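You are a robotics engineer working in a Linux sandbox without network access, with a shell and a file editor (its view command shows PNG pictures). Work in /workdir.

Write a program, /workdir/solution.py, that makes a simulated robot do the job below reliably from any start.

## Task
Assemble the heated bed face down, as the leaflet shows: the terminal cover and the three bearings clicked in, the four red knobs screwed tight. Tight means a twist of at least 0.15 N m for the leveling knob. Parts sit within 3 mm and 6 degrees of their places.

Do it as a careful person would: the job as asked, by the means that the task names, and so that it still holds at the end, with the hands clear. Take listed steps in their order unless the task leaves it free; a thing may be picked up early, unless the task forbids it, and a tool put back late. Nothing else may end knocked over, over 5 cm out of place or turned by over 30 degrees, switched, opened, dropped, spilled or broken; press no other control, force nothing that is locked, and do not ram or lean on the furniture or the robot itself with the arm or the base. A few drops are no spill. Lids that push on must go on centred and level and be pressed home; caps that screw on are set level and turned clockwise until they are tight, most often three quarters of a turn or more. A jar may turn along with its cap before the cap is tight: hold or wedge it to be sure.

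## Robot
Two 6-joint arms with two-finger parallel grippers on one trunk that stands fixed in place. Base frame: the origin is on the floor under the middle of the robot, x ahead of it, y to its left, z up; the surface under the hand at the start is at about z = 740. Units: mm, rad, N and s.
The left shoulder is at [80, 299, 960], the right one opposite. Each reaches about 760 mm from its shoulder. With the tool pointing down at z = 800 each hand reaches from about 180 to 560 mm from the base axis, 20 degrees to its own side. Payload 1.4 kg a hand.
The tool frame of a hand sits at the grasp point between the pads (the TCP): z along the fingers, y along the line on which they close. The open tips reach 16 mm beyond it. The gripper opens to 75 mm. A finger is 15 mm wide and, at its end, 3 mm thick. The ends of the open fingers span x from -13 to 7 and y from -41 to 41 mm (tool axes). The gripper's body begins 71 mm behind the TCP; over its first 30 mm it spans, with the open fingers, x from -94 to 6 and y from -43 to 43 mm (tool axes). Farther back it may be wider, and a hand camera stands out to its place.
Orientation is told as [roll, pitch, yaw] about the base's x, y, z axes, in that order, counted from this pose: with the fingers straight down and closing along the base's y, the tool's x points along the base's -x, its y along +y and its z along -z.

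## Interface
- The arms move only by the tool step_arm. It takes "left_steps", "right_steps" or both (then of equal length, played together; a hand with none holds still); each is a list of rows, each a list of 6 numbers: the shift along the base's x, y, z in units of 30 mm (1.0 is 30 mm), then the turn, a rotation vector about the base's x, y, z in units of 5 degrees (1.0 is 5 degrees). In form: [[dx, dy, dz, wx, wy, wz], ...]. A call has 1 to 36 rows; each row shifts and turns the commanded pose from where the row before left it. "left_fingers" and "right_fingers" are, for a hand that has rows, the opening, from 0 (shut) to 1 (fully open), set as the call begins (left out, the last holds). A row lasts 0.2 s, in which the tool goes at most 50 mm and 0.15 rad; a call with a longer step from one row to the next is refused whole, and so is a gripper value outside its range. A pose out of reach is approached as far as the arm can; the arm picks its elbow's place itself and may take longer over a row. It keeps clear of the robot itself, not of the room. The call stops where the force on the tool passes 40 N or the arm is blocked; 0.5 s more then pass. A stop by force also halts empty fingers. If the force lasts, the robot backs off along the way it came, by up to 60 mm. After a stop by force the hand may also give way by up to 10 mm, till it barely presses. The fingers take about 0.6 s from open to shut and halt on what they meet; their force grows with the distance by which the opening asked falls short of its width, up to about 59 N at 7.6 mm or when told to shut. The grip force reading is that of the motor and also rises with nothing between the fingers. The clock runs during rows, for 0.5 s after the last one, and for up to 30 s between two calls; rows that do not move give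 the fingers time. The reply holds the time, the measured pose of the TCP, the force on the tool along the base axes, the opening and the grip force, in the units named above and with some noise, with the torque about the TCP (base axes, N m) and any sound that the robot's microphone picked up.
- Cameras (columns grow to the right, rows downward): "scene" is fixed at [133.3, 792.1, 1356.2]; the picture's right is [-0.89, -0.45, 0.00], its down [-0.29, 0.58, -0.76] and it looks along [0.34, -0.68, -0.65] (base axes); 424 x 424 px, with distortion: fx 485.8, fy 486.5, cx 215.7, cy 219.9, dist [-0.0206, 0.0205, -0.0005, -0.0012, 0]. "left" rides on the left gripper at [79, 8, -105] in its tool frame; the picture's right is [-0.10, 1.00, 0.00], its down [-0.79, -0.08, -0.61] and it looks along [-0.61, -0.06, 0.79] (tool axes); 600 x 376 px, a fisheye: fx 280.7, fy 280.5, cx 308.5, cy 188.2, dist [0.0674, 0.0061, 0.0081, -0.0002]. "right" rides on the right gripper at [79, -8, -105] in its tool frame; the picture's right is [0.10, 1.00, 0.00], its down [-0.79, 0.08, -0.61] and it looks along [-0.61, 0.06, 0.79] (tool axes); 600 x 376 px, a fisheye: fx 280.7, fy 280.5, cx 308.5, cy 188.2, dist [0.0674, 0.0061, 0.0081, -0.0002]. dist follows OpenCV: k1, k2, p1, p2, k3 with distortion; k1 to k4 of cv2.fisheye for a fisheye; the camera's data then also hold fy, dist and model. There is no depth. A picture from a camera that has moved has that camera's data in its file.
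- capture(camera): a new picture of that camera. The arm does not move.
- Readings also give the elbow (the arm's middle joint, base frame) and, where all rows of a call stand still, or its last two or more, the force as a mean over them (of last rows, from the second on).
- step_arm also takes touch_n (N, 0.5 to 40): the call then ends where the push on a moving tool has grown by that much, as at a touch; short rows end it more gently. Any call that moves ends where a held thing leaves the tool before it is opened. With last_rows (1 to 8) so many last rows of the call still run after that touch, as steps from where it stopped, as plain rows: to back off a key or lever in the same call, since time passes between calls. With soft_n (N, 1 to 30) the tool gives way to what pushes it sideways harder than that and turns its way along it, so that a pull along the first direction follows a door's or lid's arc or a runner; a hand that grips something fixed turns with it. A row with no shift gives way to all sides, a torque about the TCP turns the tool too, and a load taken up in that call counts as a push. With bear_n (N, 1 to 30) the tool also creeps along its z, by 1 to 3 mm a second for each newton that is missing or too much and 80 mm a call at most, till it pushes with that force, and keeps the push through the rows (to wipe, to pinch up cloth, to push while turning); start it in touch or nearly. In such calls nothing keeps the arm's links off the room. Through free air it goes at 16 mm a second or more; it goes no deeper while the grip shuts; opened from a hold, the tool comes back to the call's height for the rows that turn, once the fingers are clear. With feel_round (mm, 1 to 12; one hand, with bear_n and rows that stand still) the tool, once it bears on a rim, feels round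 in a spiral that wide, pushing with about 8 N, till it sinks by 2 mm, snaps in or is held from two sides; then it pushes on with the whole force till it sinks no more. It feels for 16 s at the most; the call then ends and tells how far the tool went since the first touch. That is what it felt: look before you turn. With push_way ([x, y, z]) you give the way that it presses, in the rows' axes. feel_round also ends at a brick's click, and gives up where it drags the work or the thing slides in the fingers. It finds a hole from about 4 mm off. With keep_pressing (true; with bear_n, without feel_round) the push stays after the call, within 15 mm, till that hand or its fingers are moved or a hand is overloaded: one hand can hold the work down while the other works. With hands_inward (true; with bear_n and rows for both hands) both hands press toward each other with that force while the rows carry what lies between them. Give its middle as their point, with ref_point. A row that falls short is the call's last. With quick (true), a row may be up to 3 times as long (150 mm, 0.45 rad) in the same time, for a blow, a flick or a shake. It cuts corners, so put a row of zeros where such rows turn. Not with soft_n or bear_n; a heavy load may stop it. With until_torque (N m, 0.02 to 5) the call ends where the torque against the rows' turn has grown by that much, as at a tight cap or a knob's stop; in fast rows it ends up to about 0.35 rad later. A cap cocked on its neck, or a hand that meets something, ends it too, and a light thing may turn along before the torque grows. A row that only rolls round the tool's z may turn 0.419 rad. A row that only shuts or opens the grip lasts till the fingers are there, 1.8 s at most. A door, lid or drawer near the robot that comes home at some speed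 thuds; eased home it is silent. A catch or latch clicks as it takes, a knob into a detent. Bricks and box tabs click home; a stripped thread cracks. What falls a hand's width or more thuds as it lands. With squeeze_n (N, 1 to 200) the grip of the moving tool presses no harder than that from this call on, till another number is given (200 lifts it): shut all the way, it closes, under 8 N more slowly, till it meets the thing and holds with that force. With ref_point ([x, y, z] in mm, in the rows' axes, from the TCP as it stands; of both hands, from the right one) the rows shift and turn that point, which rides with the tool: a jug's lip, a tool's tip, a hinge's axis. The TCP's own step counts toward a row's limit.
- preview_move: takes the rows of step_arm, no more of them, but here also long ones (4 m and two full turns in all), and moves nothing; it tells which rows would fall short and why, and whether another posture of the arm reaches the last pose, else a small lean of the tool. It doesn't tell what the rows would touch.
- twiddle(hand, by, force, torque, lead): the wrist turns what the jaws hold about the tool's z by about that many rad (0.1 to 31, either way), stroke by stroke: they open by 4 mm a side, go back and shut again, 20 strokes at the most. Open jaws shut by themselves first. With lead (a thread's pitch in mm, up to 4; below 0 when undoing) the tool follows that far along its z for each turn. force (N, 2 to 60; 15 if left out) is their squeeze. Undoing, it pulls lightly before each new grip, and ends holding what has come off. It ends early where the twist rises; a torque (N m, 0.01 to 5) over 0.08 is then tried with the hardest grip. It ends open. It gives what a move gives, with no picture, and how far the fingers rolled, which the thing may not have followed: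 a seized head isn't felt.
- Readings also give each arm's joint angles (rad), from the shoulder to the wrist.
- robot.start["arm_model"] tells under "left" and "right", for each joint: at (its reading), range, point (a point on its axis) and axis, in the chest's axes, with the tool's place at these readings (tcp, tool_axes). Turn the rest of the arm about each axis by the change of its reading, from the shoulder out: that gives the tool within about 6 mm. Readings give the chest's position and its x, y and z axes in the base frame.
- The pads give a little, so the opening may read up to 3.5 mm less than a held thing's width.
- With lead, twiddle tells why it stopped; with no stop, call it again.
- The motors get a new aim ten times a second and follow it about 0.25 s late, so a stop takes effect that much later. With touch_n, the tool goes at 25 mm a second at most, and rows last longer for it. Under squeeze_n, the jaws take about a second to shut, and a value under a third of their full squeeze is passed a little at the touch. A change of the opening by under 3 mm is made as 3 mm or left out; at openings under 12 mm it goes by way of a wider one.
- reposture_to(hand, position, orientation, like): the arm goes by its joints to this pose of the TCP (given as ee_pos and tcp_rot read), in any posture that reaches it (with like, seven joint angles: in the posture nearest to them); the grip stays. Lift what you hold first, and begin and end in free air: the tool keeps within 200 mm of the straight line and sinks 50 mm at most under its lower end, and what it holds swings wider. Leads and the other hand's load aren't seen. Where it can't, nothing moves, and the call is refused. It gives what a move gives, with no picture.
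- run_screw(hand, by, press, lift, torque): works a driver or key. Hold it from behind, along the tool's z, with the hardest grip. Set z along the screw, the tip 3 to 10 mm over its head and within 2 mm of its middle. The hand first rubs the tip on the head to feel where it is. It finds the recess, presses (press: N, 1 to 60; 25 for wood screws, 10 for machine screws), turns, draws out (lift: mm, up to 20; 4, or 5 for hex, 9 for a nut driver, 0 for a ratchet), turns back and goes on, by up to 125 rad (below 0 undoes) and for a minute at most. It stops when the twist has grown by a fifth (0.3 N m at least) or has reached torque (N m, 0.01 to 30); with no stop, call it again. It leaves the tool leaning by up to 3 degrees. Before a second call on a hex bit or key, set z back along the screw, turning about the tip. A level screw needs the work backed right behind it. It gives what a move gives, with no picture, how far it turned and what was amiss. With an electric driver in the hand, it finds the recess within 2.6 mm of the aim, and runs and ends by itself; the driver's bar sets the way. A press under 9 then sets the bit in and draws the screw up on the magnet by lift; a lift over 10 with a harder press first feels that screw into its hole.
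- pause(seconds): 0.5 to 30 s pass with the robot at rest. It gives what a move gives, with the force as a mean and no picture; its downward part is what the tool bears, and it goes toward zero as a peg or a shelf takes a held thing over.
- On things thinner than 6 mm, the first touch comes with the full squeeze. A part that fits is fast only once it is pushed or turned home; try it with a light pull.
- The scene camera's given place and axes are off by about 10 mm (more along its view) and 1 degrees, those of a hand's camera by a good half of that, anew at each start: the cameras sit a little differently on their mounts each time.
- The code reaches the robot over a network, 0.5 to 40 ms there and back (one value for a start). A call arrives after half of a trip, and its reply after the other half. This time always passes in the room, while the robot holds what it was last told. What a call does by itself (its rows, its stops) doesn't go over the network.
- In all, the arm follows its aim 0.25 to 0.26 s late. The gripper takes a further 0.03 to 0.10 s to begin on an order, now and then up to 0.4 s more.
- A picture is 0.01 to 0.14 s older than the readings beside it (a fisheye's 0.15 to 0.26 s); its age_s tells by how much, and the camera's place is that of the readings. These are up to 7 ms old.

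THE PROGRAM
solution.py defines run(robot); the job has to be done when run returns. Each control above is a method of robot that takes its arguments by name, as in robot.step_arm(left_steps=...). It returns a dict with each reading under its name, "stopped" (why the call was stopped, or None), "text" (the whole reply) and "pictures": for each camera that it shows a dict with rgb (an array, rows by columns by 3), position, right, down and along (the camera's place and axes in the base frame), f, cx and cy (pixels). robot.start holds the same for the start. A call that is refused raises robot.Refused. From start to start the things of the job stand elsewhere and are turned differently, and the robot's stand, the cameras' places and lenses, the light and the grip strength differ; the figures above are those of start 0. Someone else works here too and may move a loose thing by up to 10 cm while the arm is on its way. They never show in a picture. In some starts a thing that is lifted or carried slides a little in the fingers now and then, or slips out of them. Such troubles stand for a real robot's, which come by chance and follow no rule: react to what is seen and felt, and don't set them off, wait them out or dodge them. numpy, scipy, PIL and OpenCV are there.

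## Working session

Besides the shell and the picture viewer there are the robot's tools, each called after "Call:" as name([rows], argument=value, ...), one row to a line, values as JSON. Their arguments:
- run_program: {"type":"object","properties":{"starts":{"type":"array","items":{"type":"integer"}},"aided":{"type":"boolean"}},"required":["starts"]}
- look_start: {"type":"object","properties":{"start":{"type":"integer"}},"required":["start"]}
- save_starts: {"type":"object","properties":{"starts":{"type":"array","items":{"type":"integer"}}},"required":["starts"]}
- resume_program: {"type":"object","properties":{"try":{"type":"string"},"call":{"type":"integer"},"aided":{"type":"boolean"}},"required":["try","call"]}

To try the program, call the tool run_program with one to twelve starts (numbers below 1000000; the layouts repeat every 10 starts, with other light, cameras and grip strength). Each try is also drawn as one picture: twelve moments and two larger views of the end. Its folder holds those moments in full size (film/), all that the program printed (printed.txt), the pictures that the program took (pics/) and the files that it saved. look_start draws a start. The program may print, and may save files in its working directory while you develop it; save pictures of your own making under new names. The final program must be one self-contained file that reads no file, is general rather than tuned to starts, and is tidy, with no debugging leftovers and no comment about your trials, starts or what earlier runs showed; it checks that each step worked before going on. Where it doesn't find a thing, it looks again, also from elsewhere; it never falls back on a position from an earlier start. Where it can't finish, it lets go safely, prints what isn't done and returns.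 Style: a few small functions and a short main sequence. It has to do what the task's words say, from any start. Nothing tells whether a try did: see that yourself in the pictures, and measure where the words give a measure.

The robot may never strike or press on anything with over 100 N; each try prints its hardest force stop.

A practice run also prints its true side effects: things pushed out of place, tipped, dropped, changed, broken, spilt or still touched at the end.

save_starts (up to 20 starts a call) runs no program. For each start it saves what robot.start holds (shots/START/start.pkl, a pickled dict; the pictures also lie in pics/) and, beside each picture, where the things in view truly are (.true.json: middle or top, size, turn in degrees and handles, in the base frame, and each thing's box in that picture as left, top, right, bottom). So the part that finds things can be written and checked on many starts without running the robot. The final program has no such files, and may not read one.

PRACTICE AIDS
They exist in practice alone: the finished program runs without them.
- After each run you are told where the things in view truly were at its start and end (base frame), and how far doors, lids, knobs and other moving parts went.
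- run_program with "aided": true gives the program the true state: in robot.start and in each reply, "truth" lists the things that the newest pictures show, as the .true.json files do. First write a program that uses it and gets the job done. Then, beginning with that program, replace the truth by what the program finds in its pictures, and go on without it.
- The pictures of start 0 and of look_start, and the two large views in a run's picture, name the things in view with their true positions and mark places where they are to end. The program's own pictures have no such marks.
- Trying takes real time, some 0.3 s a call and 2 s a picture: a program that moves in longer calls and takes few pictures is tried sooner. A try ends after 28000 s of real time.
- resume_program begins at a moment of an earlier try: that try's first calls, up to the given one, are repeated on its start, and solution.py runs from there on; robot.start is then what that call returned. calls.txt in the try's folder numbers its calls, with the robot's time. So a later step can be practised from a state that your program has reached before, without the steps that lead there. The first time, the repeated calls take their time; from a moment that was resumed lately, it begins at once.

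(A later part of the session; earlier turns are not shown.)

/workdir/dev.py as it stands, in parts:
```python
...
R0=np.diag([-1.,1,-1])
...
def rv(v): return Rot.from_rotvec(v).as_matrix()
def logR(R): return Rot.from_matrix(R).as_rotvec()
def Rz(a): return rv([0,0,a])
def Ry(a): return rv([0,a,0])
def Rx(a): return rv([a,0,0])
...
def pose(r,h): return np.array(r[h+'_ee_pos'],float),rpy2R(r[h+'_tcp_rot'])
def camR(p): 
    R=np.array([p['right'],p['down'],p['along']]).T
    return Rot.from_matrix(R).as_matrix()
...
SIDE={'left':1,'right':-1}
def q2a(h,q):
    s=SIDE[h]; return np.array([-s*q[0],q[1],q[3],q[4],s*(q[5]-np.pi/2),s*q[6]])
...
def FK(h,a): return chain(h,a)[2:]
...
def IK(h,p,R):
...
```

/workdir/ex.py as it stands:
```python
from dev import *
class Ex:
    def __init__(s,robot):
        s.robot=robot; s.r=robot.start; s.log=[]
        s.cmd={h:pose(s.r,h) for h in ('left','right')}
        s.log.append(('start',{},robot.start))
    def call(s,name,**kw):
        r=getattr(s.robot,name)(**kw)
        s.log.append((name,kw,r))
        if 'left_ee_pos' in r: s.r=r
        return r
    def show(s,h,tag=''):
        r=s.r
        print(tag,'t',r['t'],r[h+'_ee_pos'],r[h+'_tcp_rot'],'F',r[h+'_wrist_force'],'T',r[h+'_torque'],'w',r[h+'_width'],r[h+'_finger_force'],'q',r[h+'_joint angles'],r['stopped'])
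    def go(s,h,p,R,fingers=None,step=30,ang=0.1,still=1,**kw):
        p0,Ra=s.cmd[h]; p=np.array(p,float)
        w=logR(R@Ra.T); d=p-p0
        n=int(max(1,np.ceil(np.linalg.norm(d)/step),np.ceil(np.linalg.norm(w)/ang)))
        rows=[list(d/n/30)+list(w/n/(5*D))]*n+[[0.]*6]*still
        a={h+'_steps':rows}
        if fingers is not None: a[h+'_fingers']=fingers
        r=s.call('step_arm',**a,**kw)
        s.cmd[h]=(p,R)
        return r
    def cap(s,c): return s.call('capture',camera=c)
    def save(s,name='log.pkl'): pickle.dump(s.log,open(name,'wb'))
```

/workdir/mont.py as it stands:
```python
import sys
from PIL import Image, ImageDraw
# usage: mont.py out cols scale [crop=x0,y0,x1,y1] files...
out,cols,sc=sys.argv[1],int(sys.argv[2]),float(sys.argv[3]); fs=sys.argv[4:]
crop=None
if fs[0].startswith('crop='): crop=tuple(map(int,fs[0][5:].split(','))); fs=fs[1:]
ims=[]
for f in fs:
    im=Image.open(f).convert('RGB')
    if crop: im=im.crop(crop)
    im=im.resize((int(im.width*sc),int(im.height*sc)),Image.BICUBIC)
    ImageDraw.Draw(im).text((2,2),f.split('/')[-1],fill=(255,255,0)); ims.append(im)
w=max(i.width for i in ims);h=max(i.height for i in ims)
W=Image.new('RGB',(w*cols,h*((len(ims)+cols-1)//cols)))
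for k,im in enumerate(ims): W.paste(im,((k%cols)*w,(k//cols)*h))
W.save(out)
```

View /workdir/v/a.png

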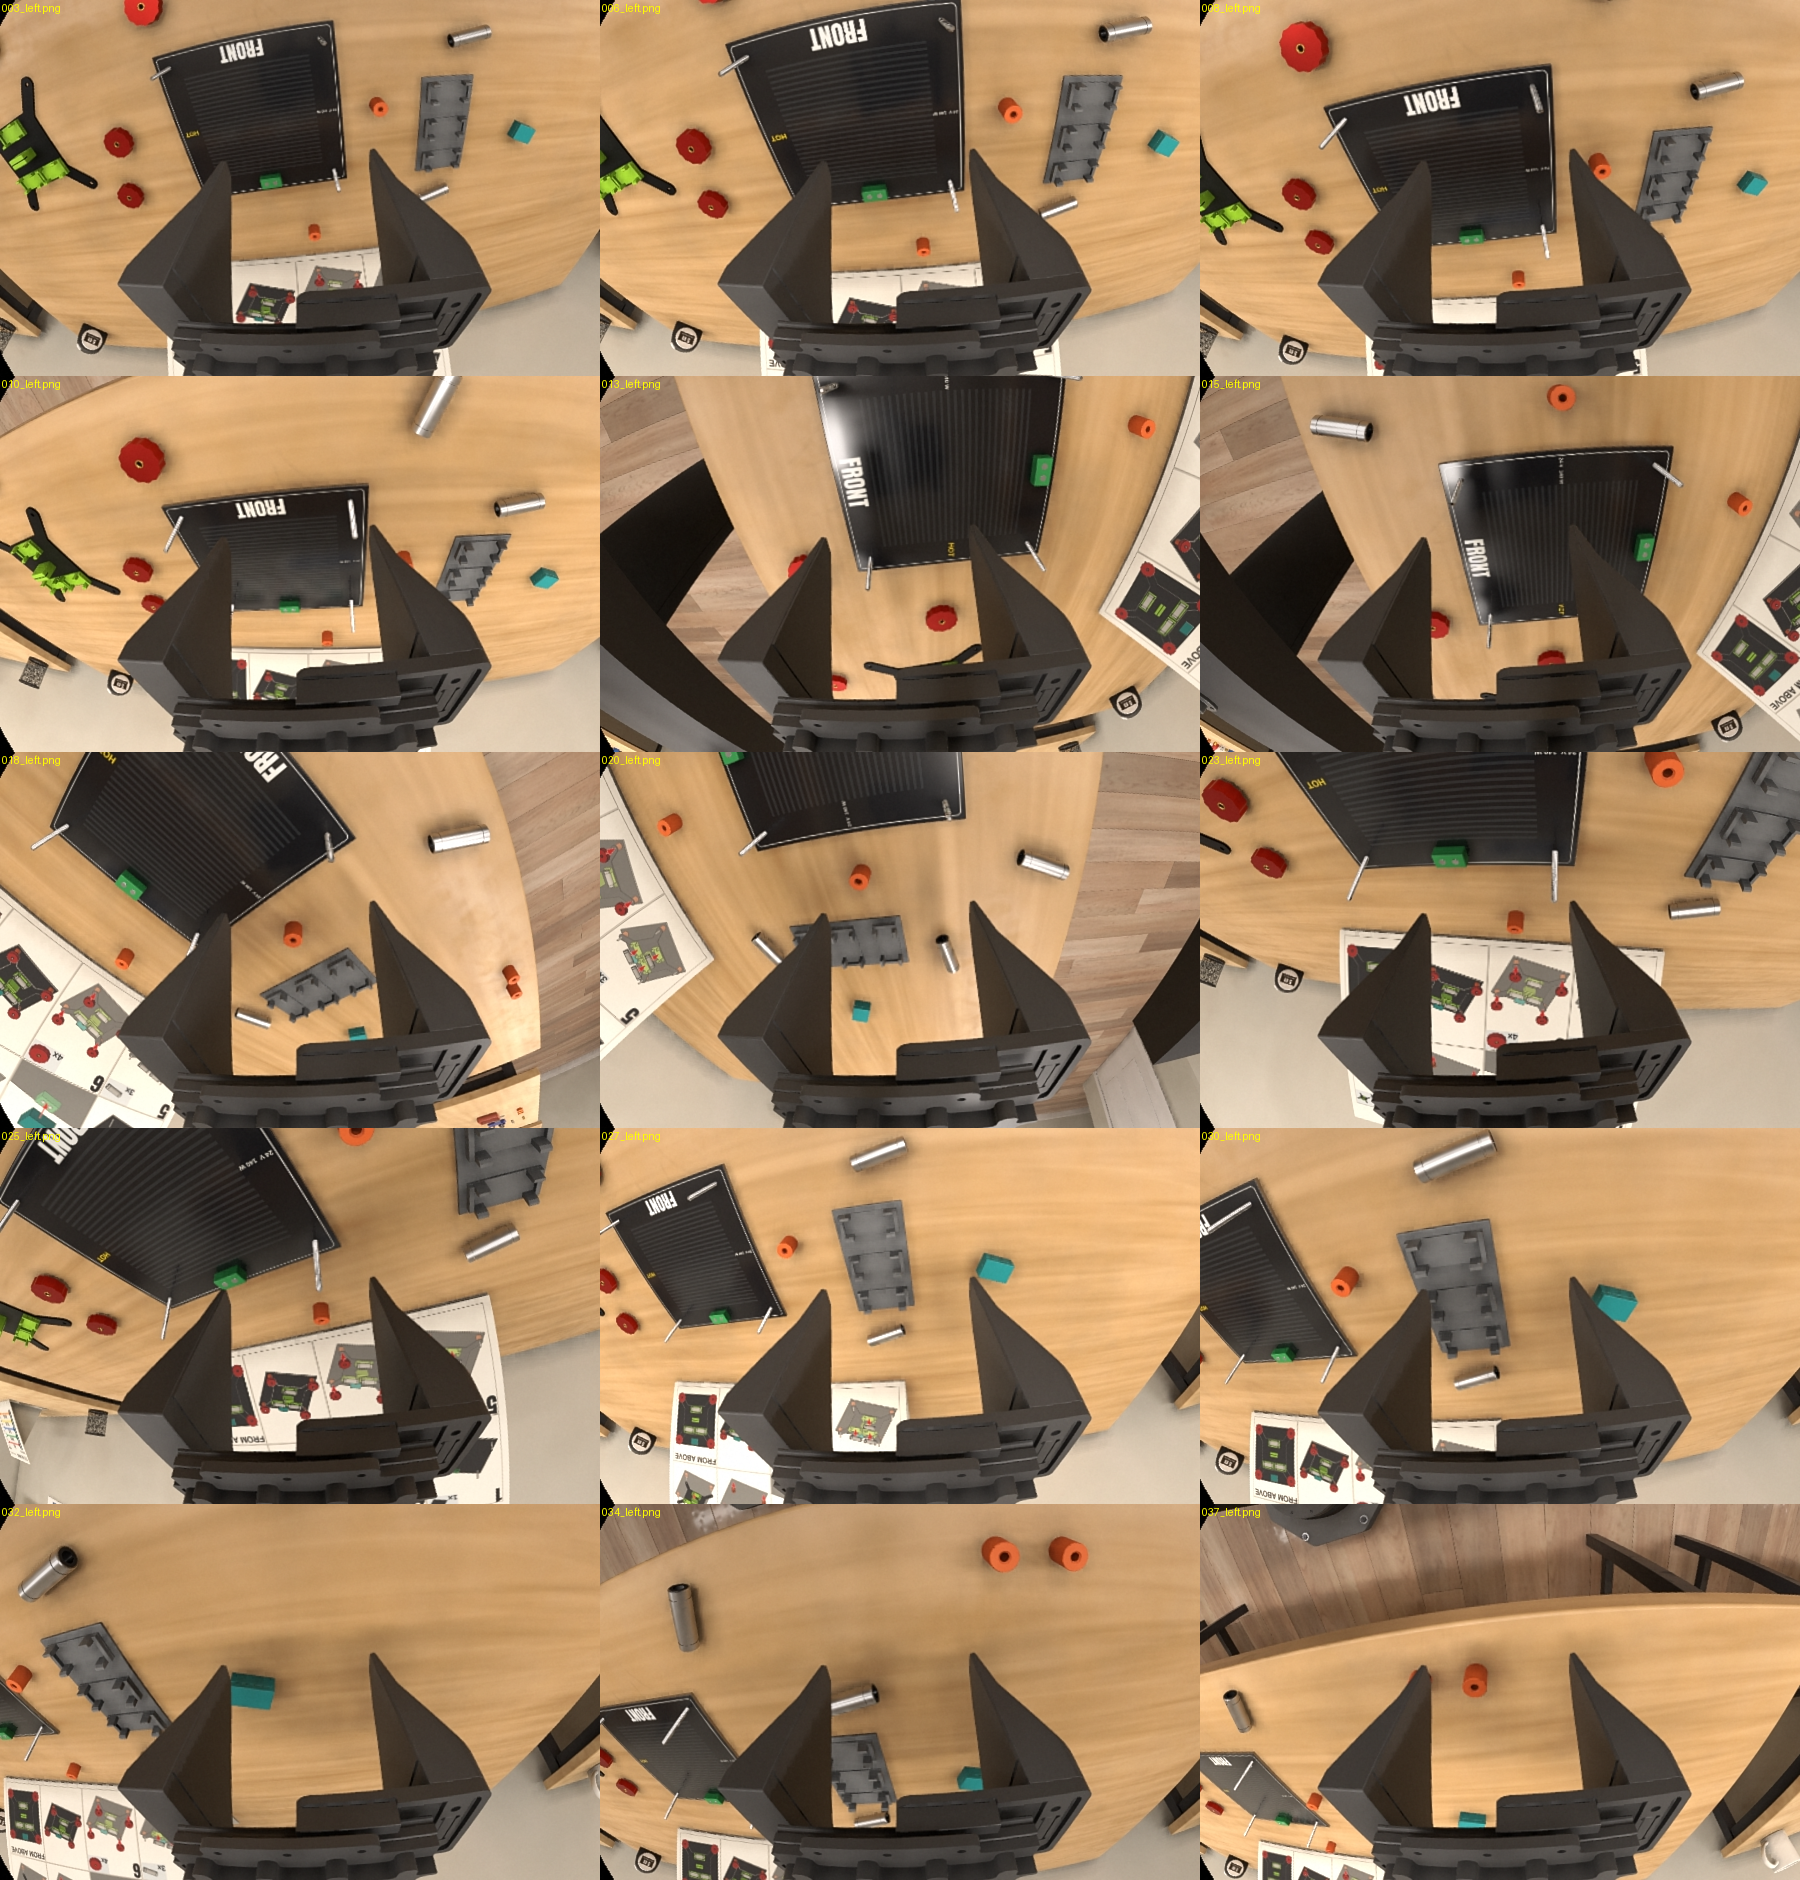

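```bash
cd /workdir; P=runs/005_start0/pics; python3 mont.py v/a.png 3 1 $(ls $P/*right.png | sed -n 2,16p); python3 mont.py v/b.png 2 3 crop=170,120,430,300 $P/039_left.png $P/041_left.png $P/044_left.png $P/046_left.png
```

```text
(no output)
```

View /workdir/v/a.png

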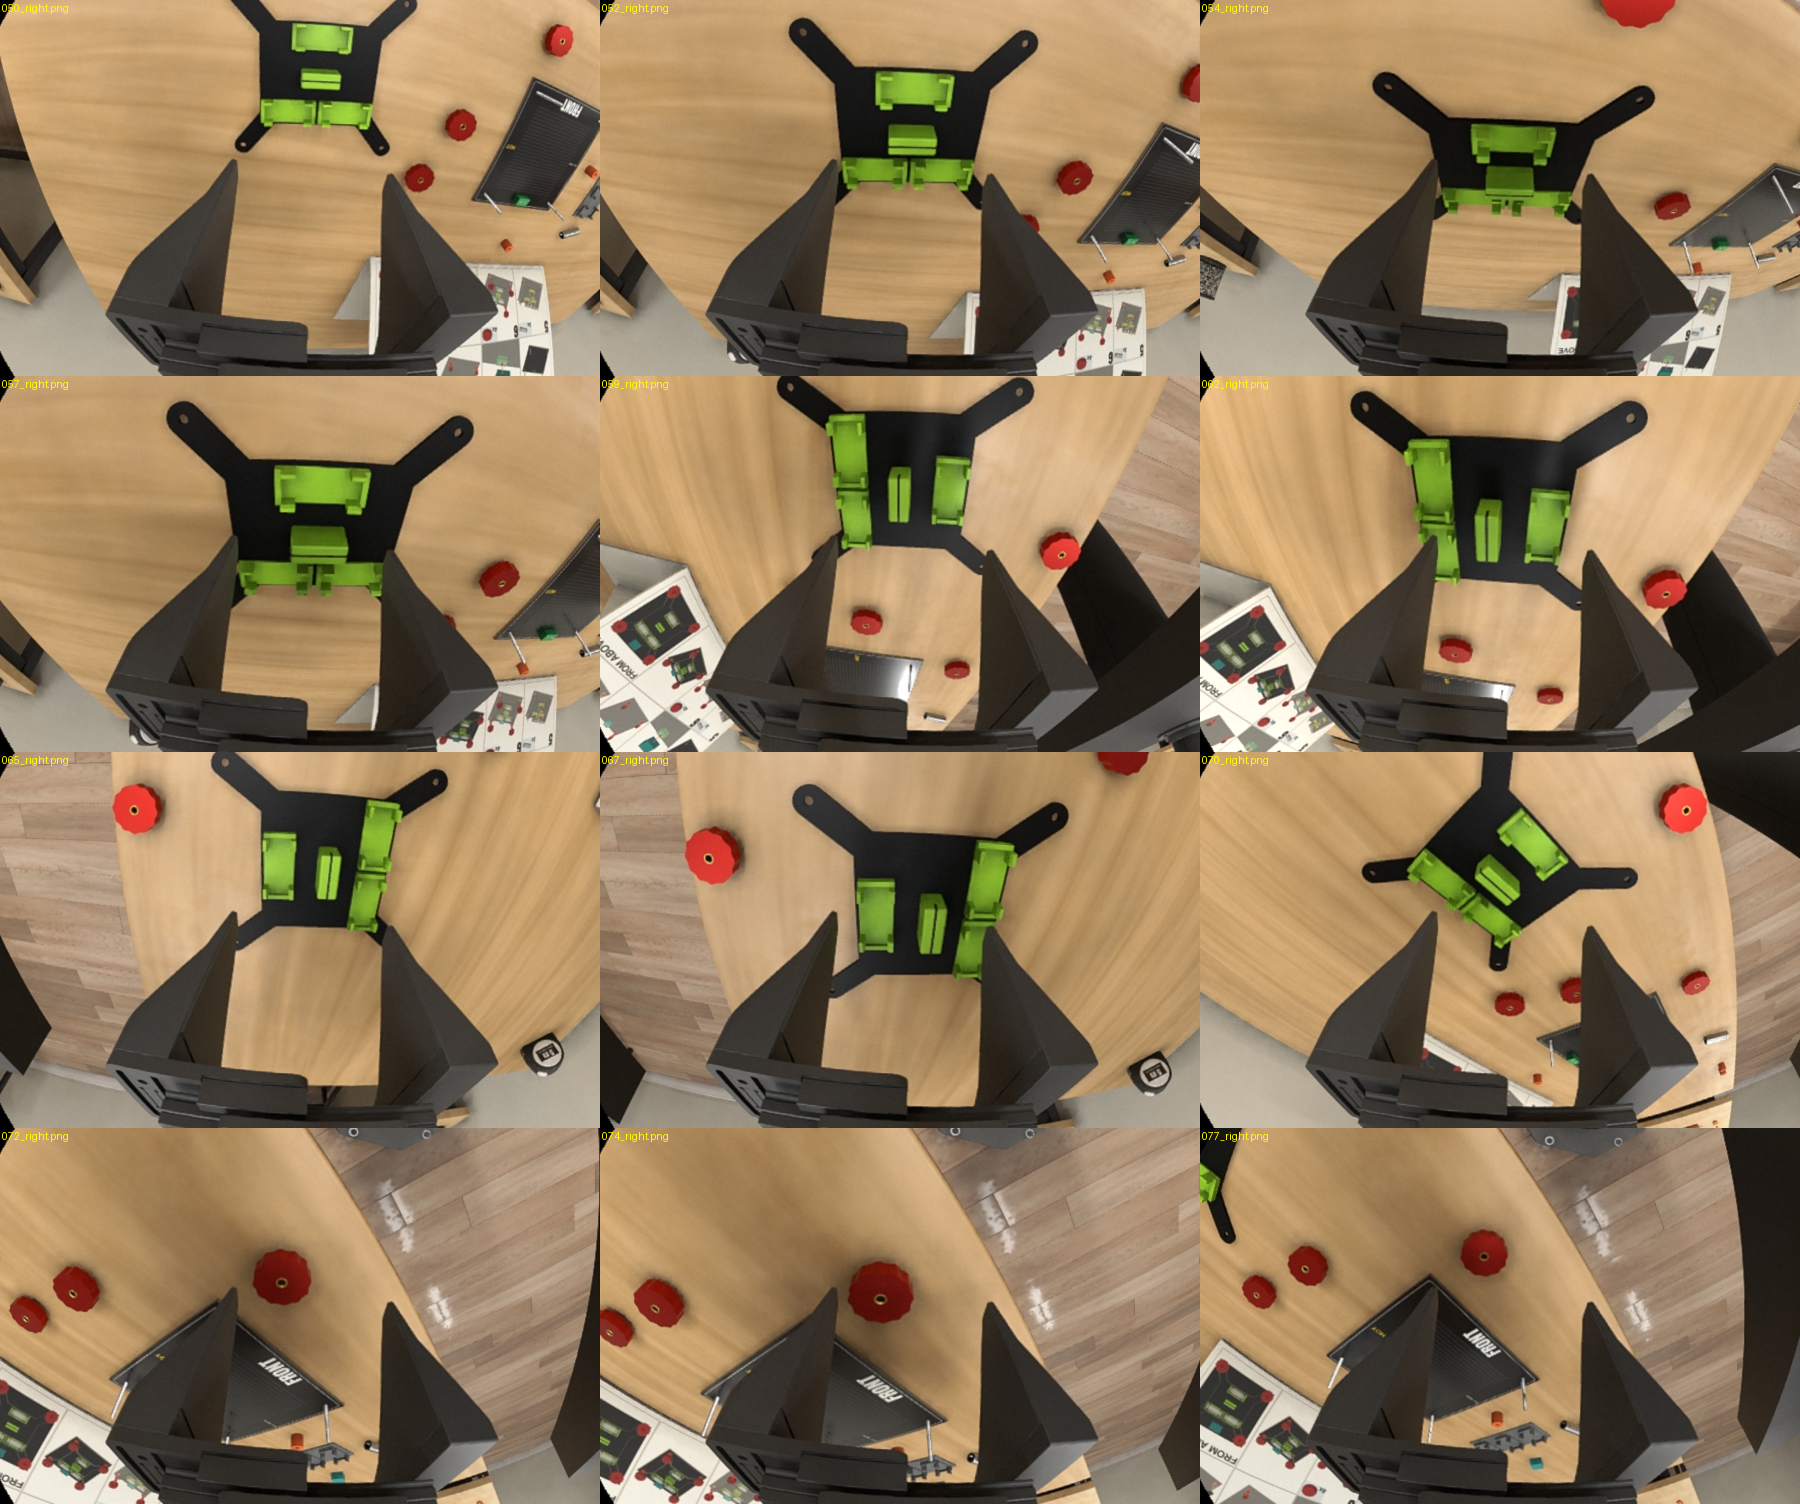

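View /workdir/v/b.png

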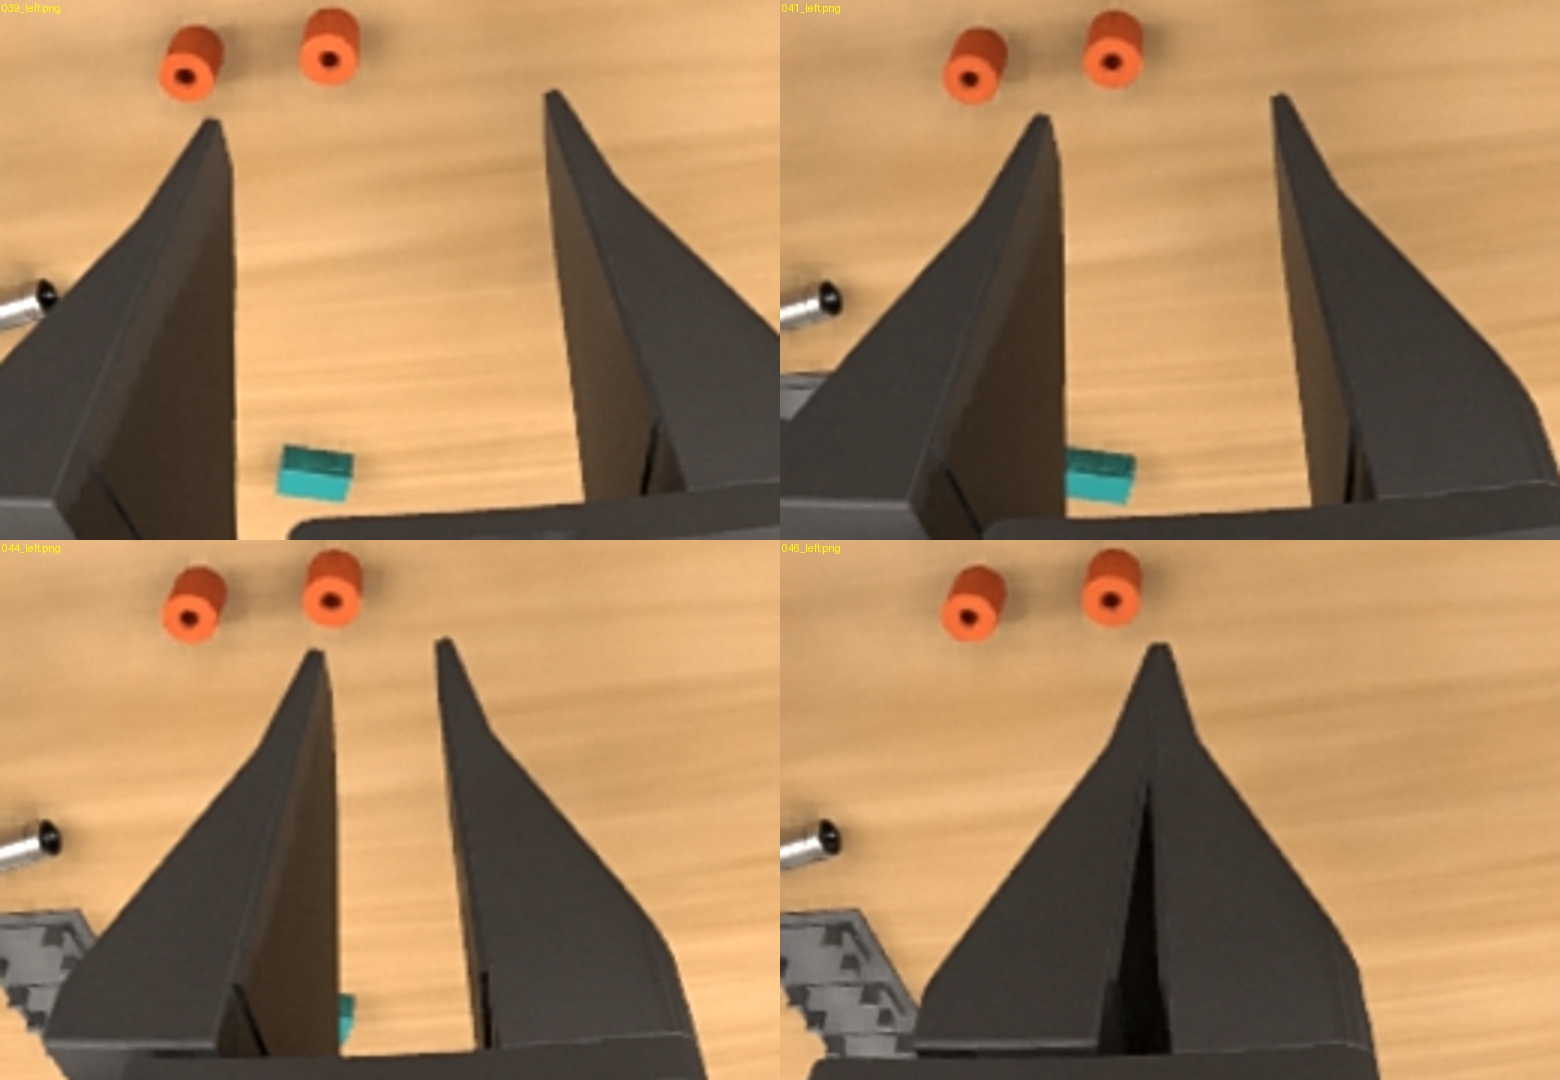

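```bash
cd /workdir; cat > crops.py <<'E'
import sys
from PIL import Image, ImageDraw
# crops.py out cols size  file:cx,cy,half ...
out,cols,S=sys.argv[1],int(sys.argv[2]),int(sys.argv[3]); ims=[]
for a in sys.argv[4:]:
    f,c=a.rsplit(':',1); x,y,h=map(int,c.split(','))
    im=Image.open(f).convert('RGB').crop((x-h,y-h,x+h,y+h)).resize((S,S),Image.BICUBIC)
    ImageDraw.Draw(im).text((2,2),a.split('/')[-1],fill=(255,255,0)); ims.append(im)
W=Image.new('RGB',(S*cols,S*((len(ims)+cols-1)//cols)))
for k,im in enumerate(ims): W.paste(im,((k%cols)*S,(k//cols)*S))
W.save(out)
E
P=runs/005_start0/pics; python3 crops.py v/a.png 3 480 $P/023_left.png:350,120,36 $P/023_left.png:250,105,30 $P/010_left.png:350,135,36 $P/074_right.png:280,165,42 $P/057_right.png:322,112,56 $P/062_right.png:345,150,56 $P/032_left.png:250,185,36 $P/030_left.png:255,35,48 $P/057_right.png:318,185,48
```

```text
(no output)
```

View /workdir/v/a.png

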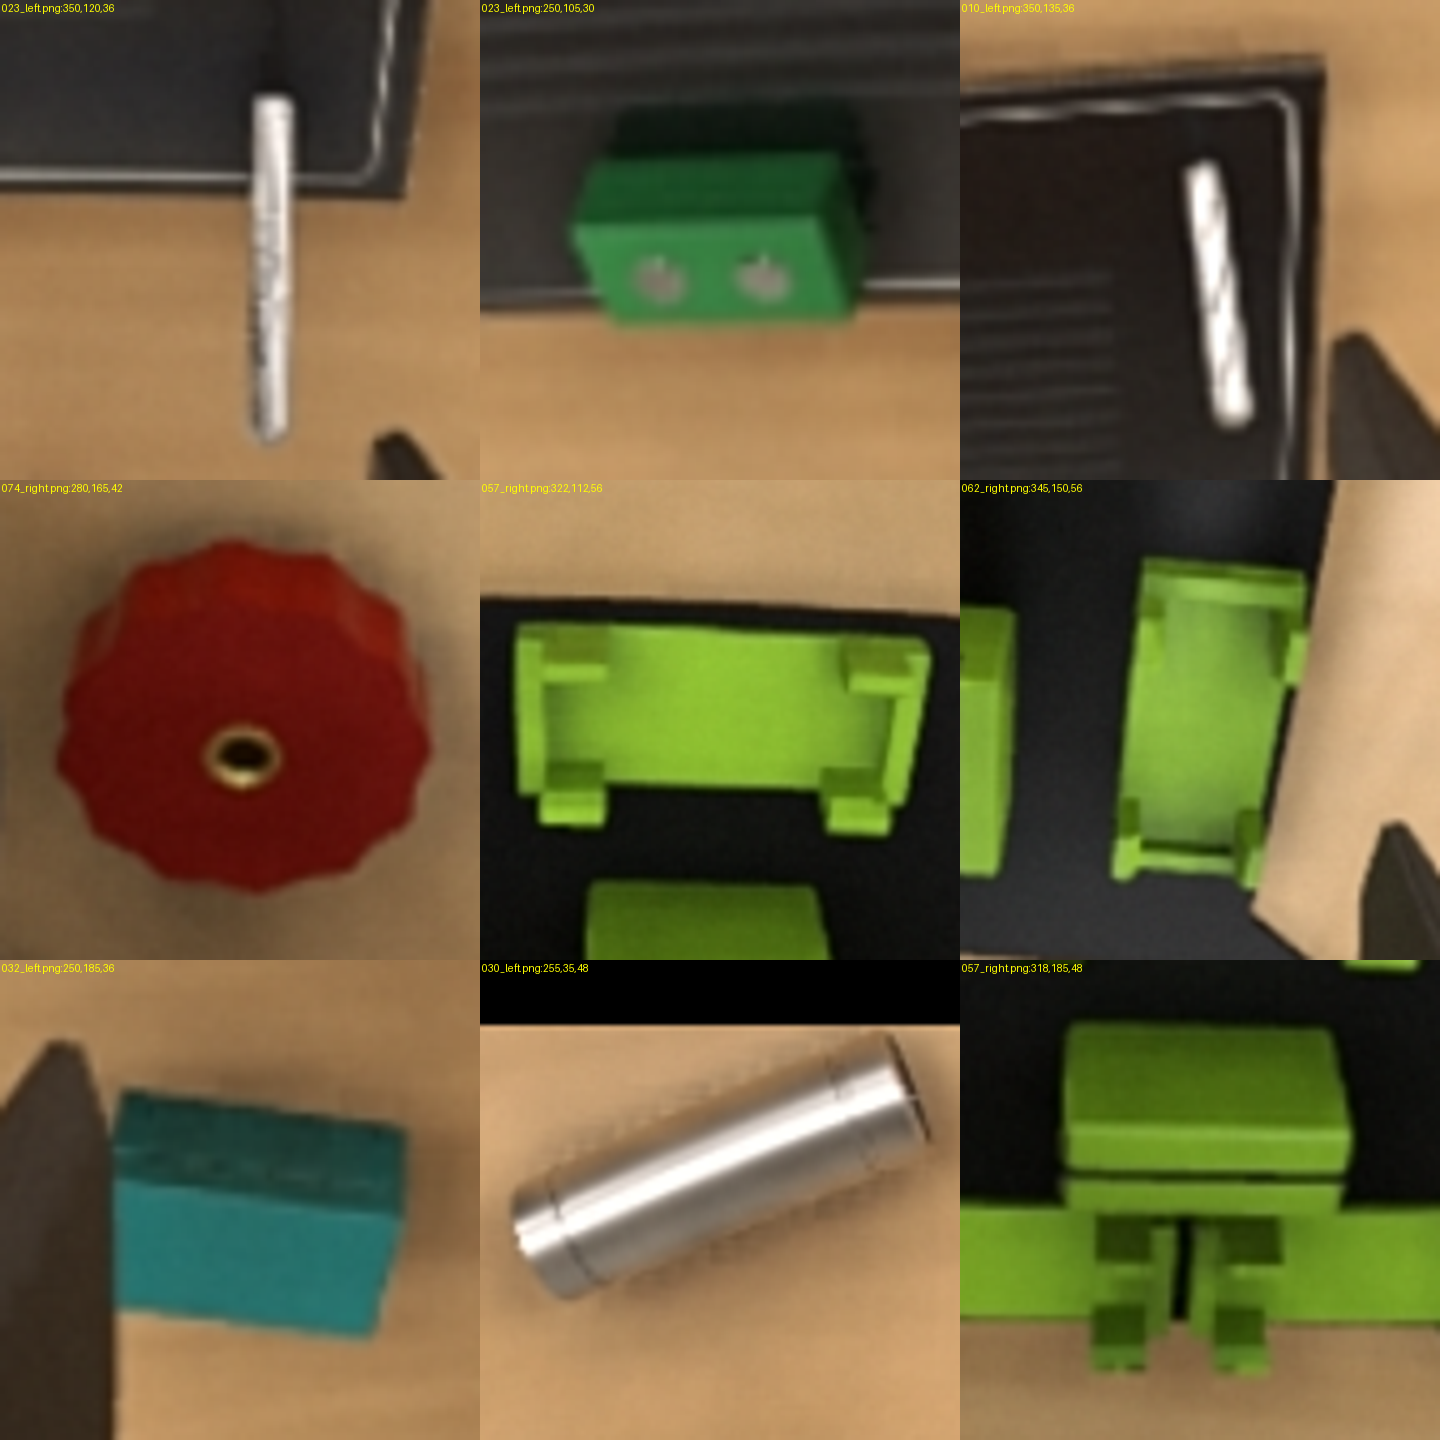

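```bash
cd /workdir; cat > vis.py <<'E'
from dev import *
from PIL import Image
def T(R=np.eye(3),p=(0,0,0)):
    M=np.eye(4);M[:3,:3]=R;M[:3,3]=p;return M
def inv(M): return T(M[:3,:3].T,-M[:3,:3].T@M[:3,3])
def app(M,P): return np.asarray(P,float)@M[:3,:3].T+M[:3,3]
def TW(x): return T(rv(x[3:]),x[:3])
K=dict(f=280.7,fy=280.5,cx=308.5,cy=188.2,dist=[0.0674,0.0061,0.0081,-0.0002])
def proj(P,k=K):
    P=np.asarray(P,float);r=np.hypot(P[...,0],P[...,1])+1e-12;t=np.arctan2(r,P[...,2]);t2=t*t;d=k['dist']
    s=t*(1+t2*(d[0]+t2*(d[1]+t2*(d[2]+t2*d[3]))))/r
    return np.stack([k['f']*s*P[...,0]+k['cx'],k['fy']*s*P[...,1]+k['cy']],-1)
def rays(uv,k=K):
    uv=np.asarray(uv,float);x=(uv[...,0]-k['cx'])/k['f'];y=(uv[...,1]-k['cy'])/k['fy'];r=np.hypot(x,y)+1e-12;t=r.copy();d=k['dist']
    for _ in range(12):
        t2=t*t;t=0.3*t+0.7*r/(1+t2*(d[0]+t2*(d[1]+t2*(d[2]+t2*d[3]))))
    s=np.sin(t)/r
    return np.stack([x*s,y*s,np.cos(t)],-1)
def samp(img,uv):
    sh=uv.shape[:-1];u=uv.reshape(-1,2)
    x=np.clip(u[:,0],0,img.shape[1]-1.001);y=np.clip(u[:,1],0,img.shape[0]-1.001)
    i=x.astype(int);j=y.astype(int);a=x-i;b=y-j
    if img.ndim==3: a=a[:,None];b=b[:,None]
    v=img[j,i]*(1-a)*(1-b)+img[j,i+1]*a*(1-b)+img[j+1,i]*(1-a)*b+img[j+1,i+1]*a*b
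    return v.reshape(sh+img.shape[2:])
def seek(img,uv,n,reach,kind):
    """kind 'step': img rises along n ; 'ridge': bright line. returns offset,strength"""
    s=np.arange(-reach-2,reach+2.01,.5);t=np.stack([-n[:,1],n[:,0]],1)
    pr=sum(samp(img,uv[:,None]+s[None,:,None]*n[:,None]+k*t[:,None]) for k in (-1,0,1))/3
    if kind=='step': g=pr[:,5:-1]-pr[:,1:-5]
    else: g=pr[:,3:-3]-np.maximum(pr[:,:-6],pr[:,6:])*.5-.25*(pr[:,:-6]+pr[:,6:])
    s=s[3:-3]
    k=np.argmax((g*(1-.3*(s/(reach+.5))**2))[:,1:-1],1)+1;i=np.arange(len(uv))
    a,b,c=g[i,k-1],g[i,k],g[i,k+1]
    o=np.clip(.5*(a-c)/np.minimum(a-2*b+c,-1e-6),-1,1)
    return s[k]+.5*o,b
def views(run,h=None):
    L=pickle.load(open(f'runs/{run}/log.pkl','rb'));out=[];last=L[0][2]
    for n,kw,r in L:
        if 'left_ee_pos' in r: last=r
        for c,p in r.get('pictures',{}).items():
            if c=='scene' or (h and c!=h): continue
            out.append(dict(h=c,rgb=p['rgb'],cam=T(camR(p),p['position']),r=last,tool=T(*pose(last,c)[::-1]),a=q2a(c,last[c+'_joint angles']),w=last[c+'_width'],truth=r.get('truth')))
    return out
def draw(rgb,sets,sc=2,crop=None):
    im=cv2.resize(np.ascontiguousarray(rgb),None,fx=sc,fy=sc,interpolation=cv2.INTER_CUBIC)
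    for uv,col in sets:
        for u,v in np.reshape(uv,(-1,2)):
            if np.isfinite(u) and abs(u)<2000 and abs(v)<2000: cv2.circle(im,(int(((u+.5)*sc-.5)*16),int(((v+.5)*sc-.5)*16)),14,col,-1,cv2.LINE_AA,4)
    if crop: im=im[int(crop[1]*sc):int(crop[3]*sc),int(crop[0]*sc):int(crop[2]*sc)]
    return im
def sheet(ims,cols,fn='v/a.png'):
    h=max(i.shape[0] for i in ims);w=max(i.shape[1] for i in ims)
    W=np.zeros((h*((len(ims)+cols-1)//cols),w*cols,3),np.uint8)
    for k,i in enumerate(ims): W[k//cols*h:k//cols*h+i.shape[0],k%cols*w:k%cols*w+i.shape[1]]=i
    Image.fromarray(W).save('/workdir/'+fn)
E
cat > t1.py <<'E'
from vis import *
V=views('005_start0','left')
BED=T(Rz(-90*D),[470,100,740])
ims=[]
for v in V[1:10]:
    M=inv(v['cam'])@BED
    s=np.linspace(-90,90,30);P=np.concatenate([np.c_[s,s*0+k,s*0+3] for k in(-90,90)]+[np.c_[s*0+k,s,s*0+3] for k in(-90,90)]+[[[a,b,z] for z in range(3,47,4)] for a in(-76,76) for b in (-76,76)])
    ims.append(draw(v['rgb'],[(proj(app(M,P)),(0,255,255))],1))
sheet(ims,3)
E
python3 t1.py
```

```text
(no output)
```

View /workdir/v/a.png

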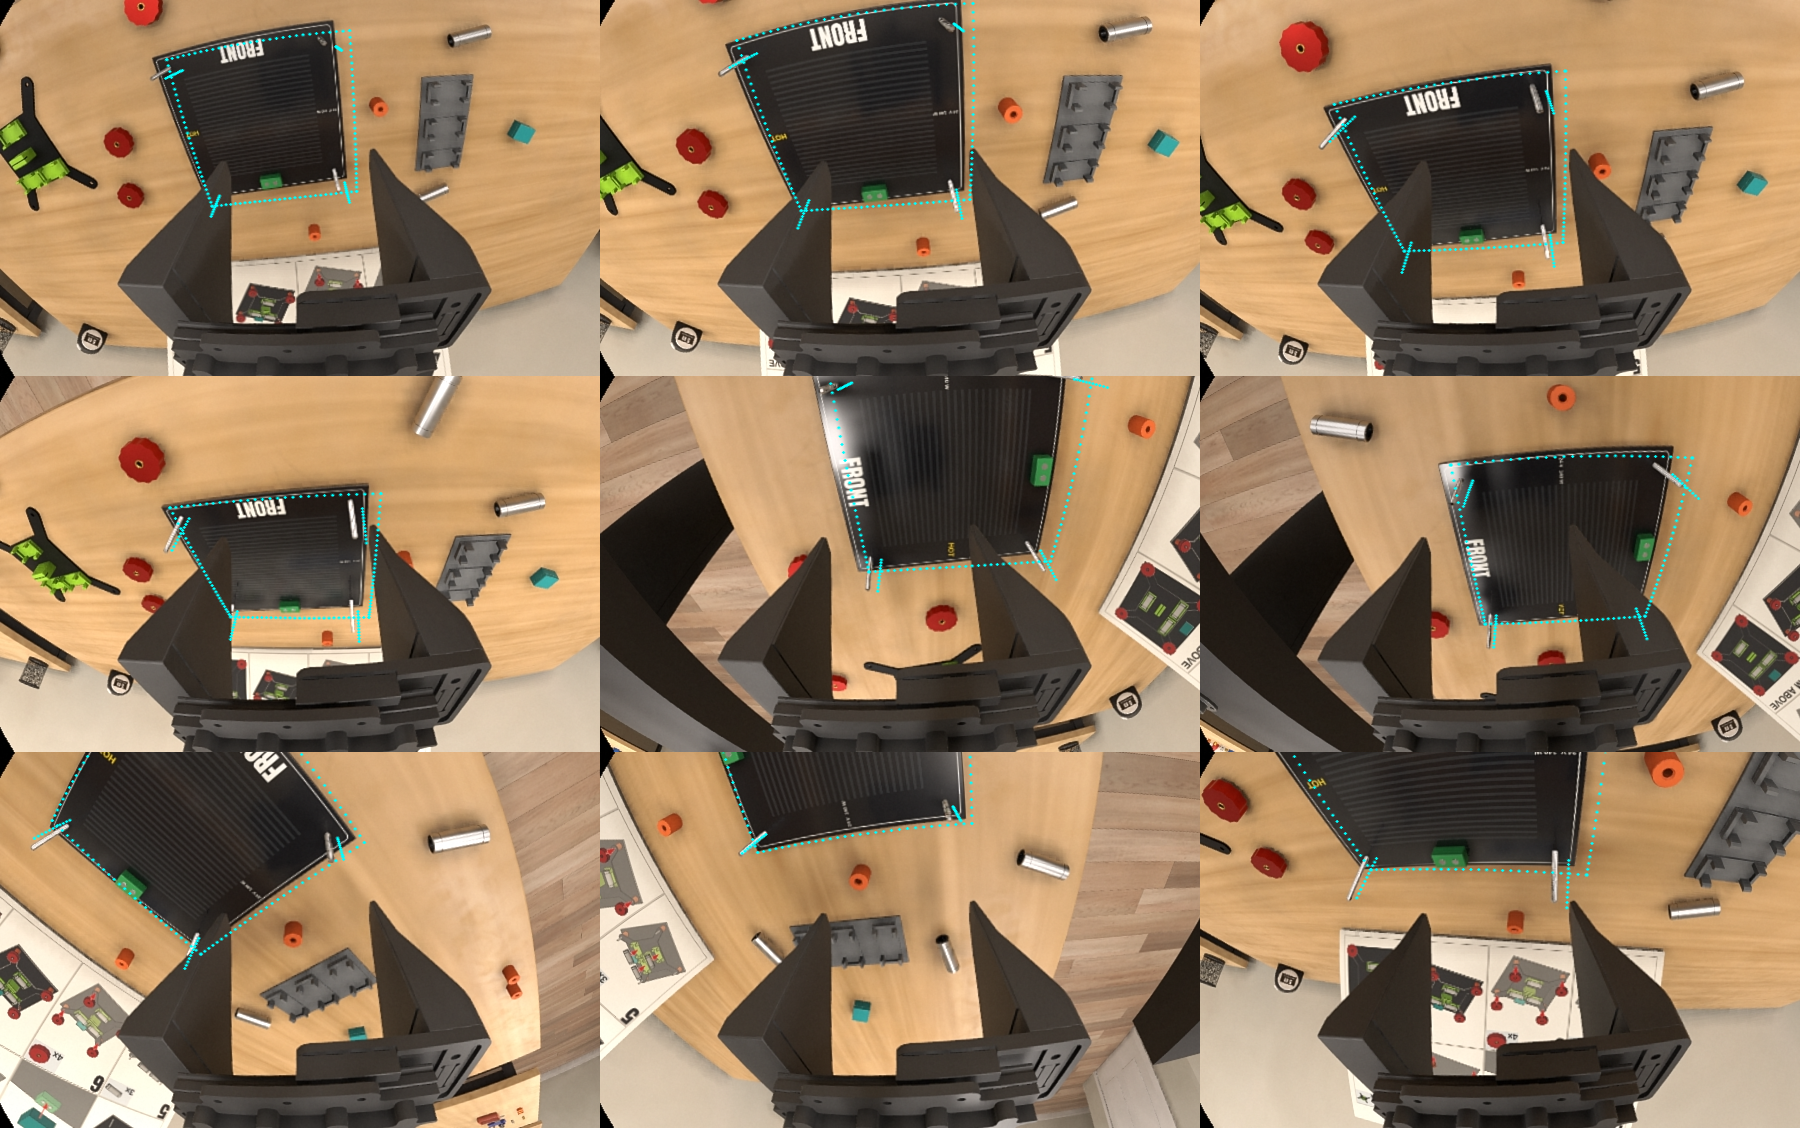

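```bash
cd /workdir; cat >> ex.py <<'E'
LO=np.array([-2.5,-1.5,0.45,-1.5,-1.5,-2.02]);HI=np.array([2.5,2.0,3.0,1.5,1.5,2.02])
def okpose(h,p,R):
    a=IK(h,np.array(p,float),R)
    return a is not None and (a>LO).all() and (a<HI).all()
def goj(s,h,p,R,still=1,**kw):
    """joint-space line"""
    p0,Ra=s.cmd[h];a0=IK(h,p0,Ra);a1=IK(h,np.array(p,float),R)
    n=int(np.ceil(max(np.abs(a1-a0).max()/.08,1)))
    while True:
        ps=[FK(h,a0+(a1-a0)*k/n) for k in range(n+1)]
        rows=[list((b[0]-a[0])/30)+list(logR(b[1]@a[1].T)/(5*D)) for a,b in zip(ps,ps[1:])]
        rr=np.array(rows)
        if np.linalg.norm(rr[:,:3],axis=1).max()<1.5 and np.linalg.norm(rr[:,3:],axis=1).max()<1.6: break
        n+=1
    rows+=[[0.]*6]*still
    for i in range(0,len(rows),36): r=s.call('step_arm',**{h+'_steps':rows[i:i+36]},**kw)
    s.cmd[h]=(np.array(p,float),R); return r
Ex.goj=goj
E
cat > solution.py <<'E'
import os,sys
sys.path.insert(0,'/workdir')
from ex import *
def run(robot):
    e=Ex(robot); rng=np.random.default_rng(1)
    bed=[t for t in robot.start['truth'] if t['name']=='heated bed'][0]['centre']
    for h in ('left','right'): e.go(h,[250,430*SIDE[h],950],R0)
    for h in ('left','right'):
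        n=0
        while n<30:
            az=np.arctan2(bed[1]-300*SIDE[h],bed[0]-60)
            R=Rz(az)@Ry(-rng.uniform(-10,30)*D)@Rx(rng.uniform(-12,12)*D)@Rz(rng.uniform(-105,105)*D)@R0
            ray=R@np.array([-.3,0,.95]); c=np.array([bed[0],bed[1],740])+np.r_[rng.uniform(-25,25,2),0]
            p=c-ray*rng.uniform(190,290)-R@[79,0,-105]
            if p[2]<840 or p[0]>600 or not okpose(h,p,R): continue
            pc,Rc=e.cmd[h]
            e.go(h,[pc[0],pc[1],max(pc[2],870)],Rc,still=0) if pc[2]<870 else None
            e.goj(h,[p[0],p[1],max(p[2],870)],R,still=0) if okpose(h,[p[0],p[1],max(p[2],870)],R) else None
            e.goj(h,p,R,still=2); e.cap(h); n+=1
            if n%3==0:
                a=IK(h,p,R)+rng.choice([-1,1],6)*np.array([.02,.03,.03,.05,.05,.05])
                if FK(h,a)[0][2]>825: e.goj(h,*FK(h,a),still=2); e.cap(h)
        for f in (0.66,0.33,0.0,1.0):
            e.go(h,*e.cmd[h],fingers=f,still=6); e.cap(h)
        e.goj(h,[250,430*SIDE[h],950],R0)
    e.save()
E
```

```text
(no output)
```

Call:
run_program(starts=[7,16], aided=true)

```text
start 7: the program crashed; ended at 54 s after 47 calls; force stops 0; side effects: none; picture: runs/006_start7/film.png
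truly, at the start (base frame, mm): heated bed middle [443.0, -16.0, 763.0], turned 178.0 degrees; silicone spacer middle [437.0, 234.0, 749.0], turned -150.0 degrees; silicone spacer middle [500.0, 264.0, 749.0], turned 34.0 degrees; silicone spacer middle [388.0, 221.0, 749.0], turned -48.0 degrees; silicone spacer middle [366.0, 275.0, 749.0], turned 81.0 degrees; bed carriage middle [458.0, -311.0, 752.0], turned 93.0 degrees; terminal cover middle [376.0, 132.0, 747.0], turned 19.0 degrees; linear bearing middle [585.0, 59.0, 747.0], turned 95.0 degrees; linear bearing middle [629.0, 125.0, 747.0], turned -100.0 degrees; linear bearing middle [637.0, 214.0, 747.0], turned -89.0 degrees; leveling knob middle [579.0, -35.0, 746.0], turned -91.0 degrees; leveling knob middle [292.0, -70.0, 746.0], turned -11.0 degrees; leveling knob middle [326.0, -226.0, 746.0], turned 143.0 degrees; leveling knob middle [368.0, -481.0, 746.0], turned -21.0 degrees; bearing rest middle [505.0, 160.0, 748.0], turned -90.0 degrees
truly, at the end (base frame, mm): heated bed middle [443.0, -16.0, 763.0], turned 178.0 degrees; silicone spacer middle [437.0, 234.0, 749.0], turned -150.0 degrees; silicone spacer middle [500.0, 264.0, 749.0], turned 34.0 degrees; silicone spacer middle [388.0, 221.0, 749.0], turned -48.0 degrees; silicone spacer middle [366.0, 275.0, 749.0], turned 81.0 degrees; bed carriage middle [458.0, -311.0, 752.0], turned 93.0 degrees; terminal cover middle [376.0, 132.0, 747.0], turned 19.0 degrees; linear bearing middle [585.0, 59.0, 747.0], turned 95.0 degrees; linear bearing middle [629.0, 125.0, 747.0], turned -100.0 degrees; linear bearing middle [637.0, 214.0, 747.0], turned -89.0 degrees; leveling knob middle [579.0, -35.0, 746.0], turned -91.0 degrees; leveling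 knob middle [292.0, -70.0, 746.0], turned -11.0 degrees; leveling knob middle [326.0, -226.0, 746.0], turned 143.0 degrees; leveling knob middle [368.0, -481.0, 746.0], turned -21.0 degrees; bearing rest middle [505.0, 160.0, 748.0], turned -90.0 degrees; leaflet middle [770.0, 5.0, 873.0], turned -93.0 degrees
Traceback (most recent call last):
  File "solution.py", line 18, in run
    e.goj(h,[p[0],p[1],max(p[2],870)],R,still=0) if okpose(h,[p[0],p[1],max(p[2],870)],R) else None
    ~~~~~^^^^^^^^^^^^^^^^^^^^^^^^^^^^^^^^^^^^^^^
  File "/workdir/ex.py", line 34, in goj
    n=int(np.ceil(max(np.abs(a1-a0).max()/.08,1)))
                             ~~^~~
TypeError: unsupported operand type(s) for -: 'float' and 'NoneType'

start 16: the program ran to its end; ended at 390 s after 271 calls; force stops 0; side effects: none; picture: runs/006_start16/film.png
truly, at the start (base frame, mm): heated bed middle [470.0, 50.0, 763.0], turned -90.0 degrees; silicone spacer middle [641.0, 74.0, 749.0], turned -131.0 degrees; silicone spacer middle [665.0, 220.0, 749.0], turned -114.0 degrees; silicone spacer middle [309.0, 322.0, 749.0], turned 127.0 degrees; silicone spacer middle [436.0, 326.0, 749.0], turned 76.0 degrees; bed carriage middle [538.0, -144.0, 752.0], turned 2.0 degrees; terminal cover middle [312.0, 162.0, 747.0], turned -20.0 degrees; linear bearing middle [628.0, 156.0, 747.0], turned -142.0 degrees; linear bearing middle [379.0, 214.0, 747.0], turned 7.0 degrees; linear bearing middle [513.0, 404.0, 747.0], turned -2.0 degrees; leveling knob middle [312.0, 7.0, 746.0], turned -138.0 degrees; leveling knob middle [319.0, -106.0, 746.0], turned -41.0 degrees; leveling knob middle [401.0, -214.0, 746.0], turned 31.0 degrees; leveling knob middle [544.0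, -339.0, 746.0], turned 66.0 degrees; bearing rest middle [505.0, 260.0, 748.0], turned -90.0 degrees
truly, at the end (base frame, mm): heated bed middle [470.0, 50.0, 763.0], turned -90.0 degrees; silicone spacer middle [641.0, 74.0, 749.0], turned -131.0 degrees; silicone spacer middle [665.0, 220.0, 749.0], turned -114.0 degrees; silicone spacer middle [309.0, 322.0, 749.0], turned 127.0 degrees; silicone spacer middle [436.0, 326.0, 749.0], turned 76.0 degrees; bed carriage middle [538.0, -144.0, 752.0], turned 2.0 degrees; terminal cover middle [312.0, 162.0, 747.0], turned -20.0 degrees; linear bearing middle [628.0, 156.0, 747.0], turned -142.0 degrees; linear bearing middle [379.0, 214.0, 747.0], turned 7.0 degrees; linear bearing middle [513.0, 404.0, 747.0], turned -2.0 degrees; leveling knob middle [312.0, 7.0, 746.0], turned -138.0 degrees; leveling knob middle [319.0, -106.0, 746.0], turned -41.0 degrees; leveling knob middle [401.0, -214.0, 746.0], turned 31.0 degrees; leveling knob middle [544.0, -339.0, 746.0], turned 66.0 degrees; bearing rest middle [505.0, 260.0, 748.0], turned -90.0 degrees
```

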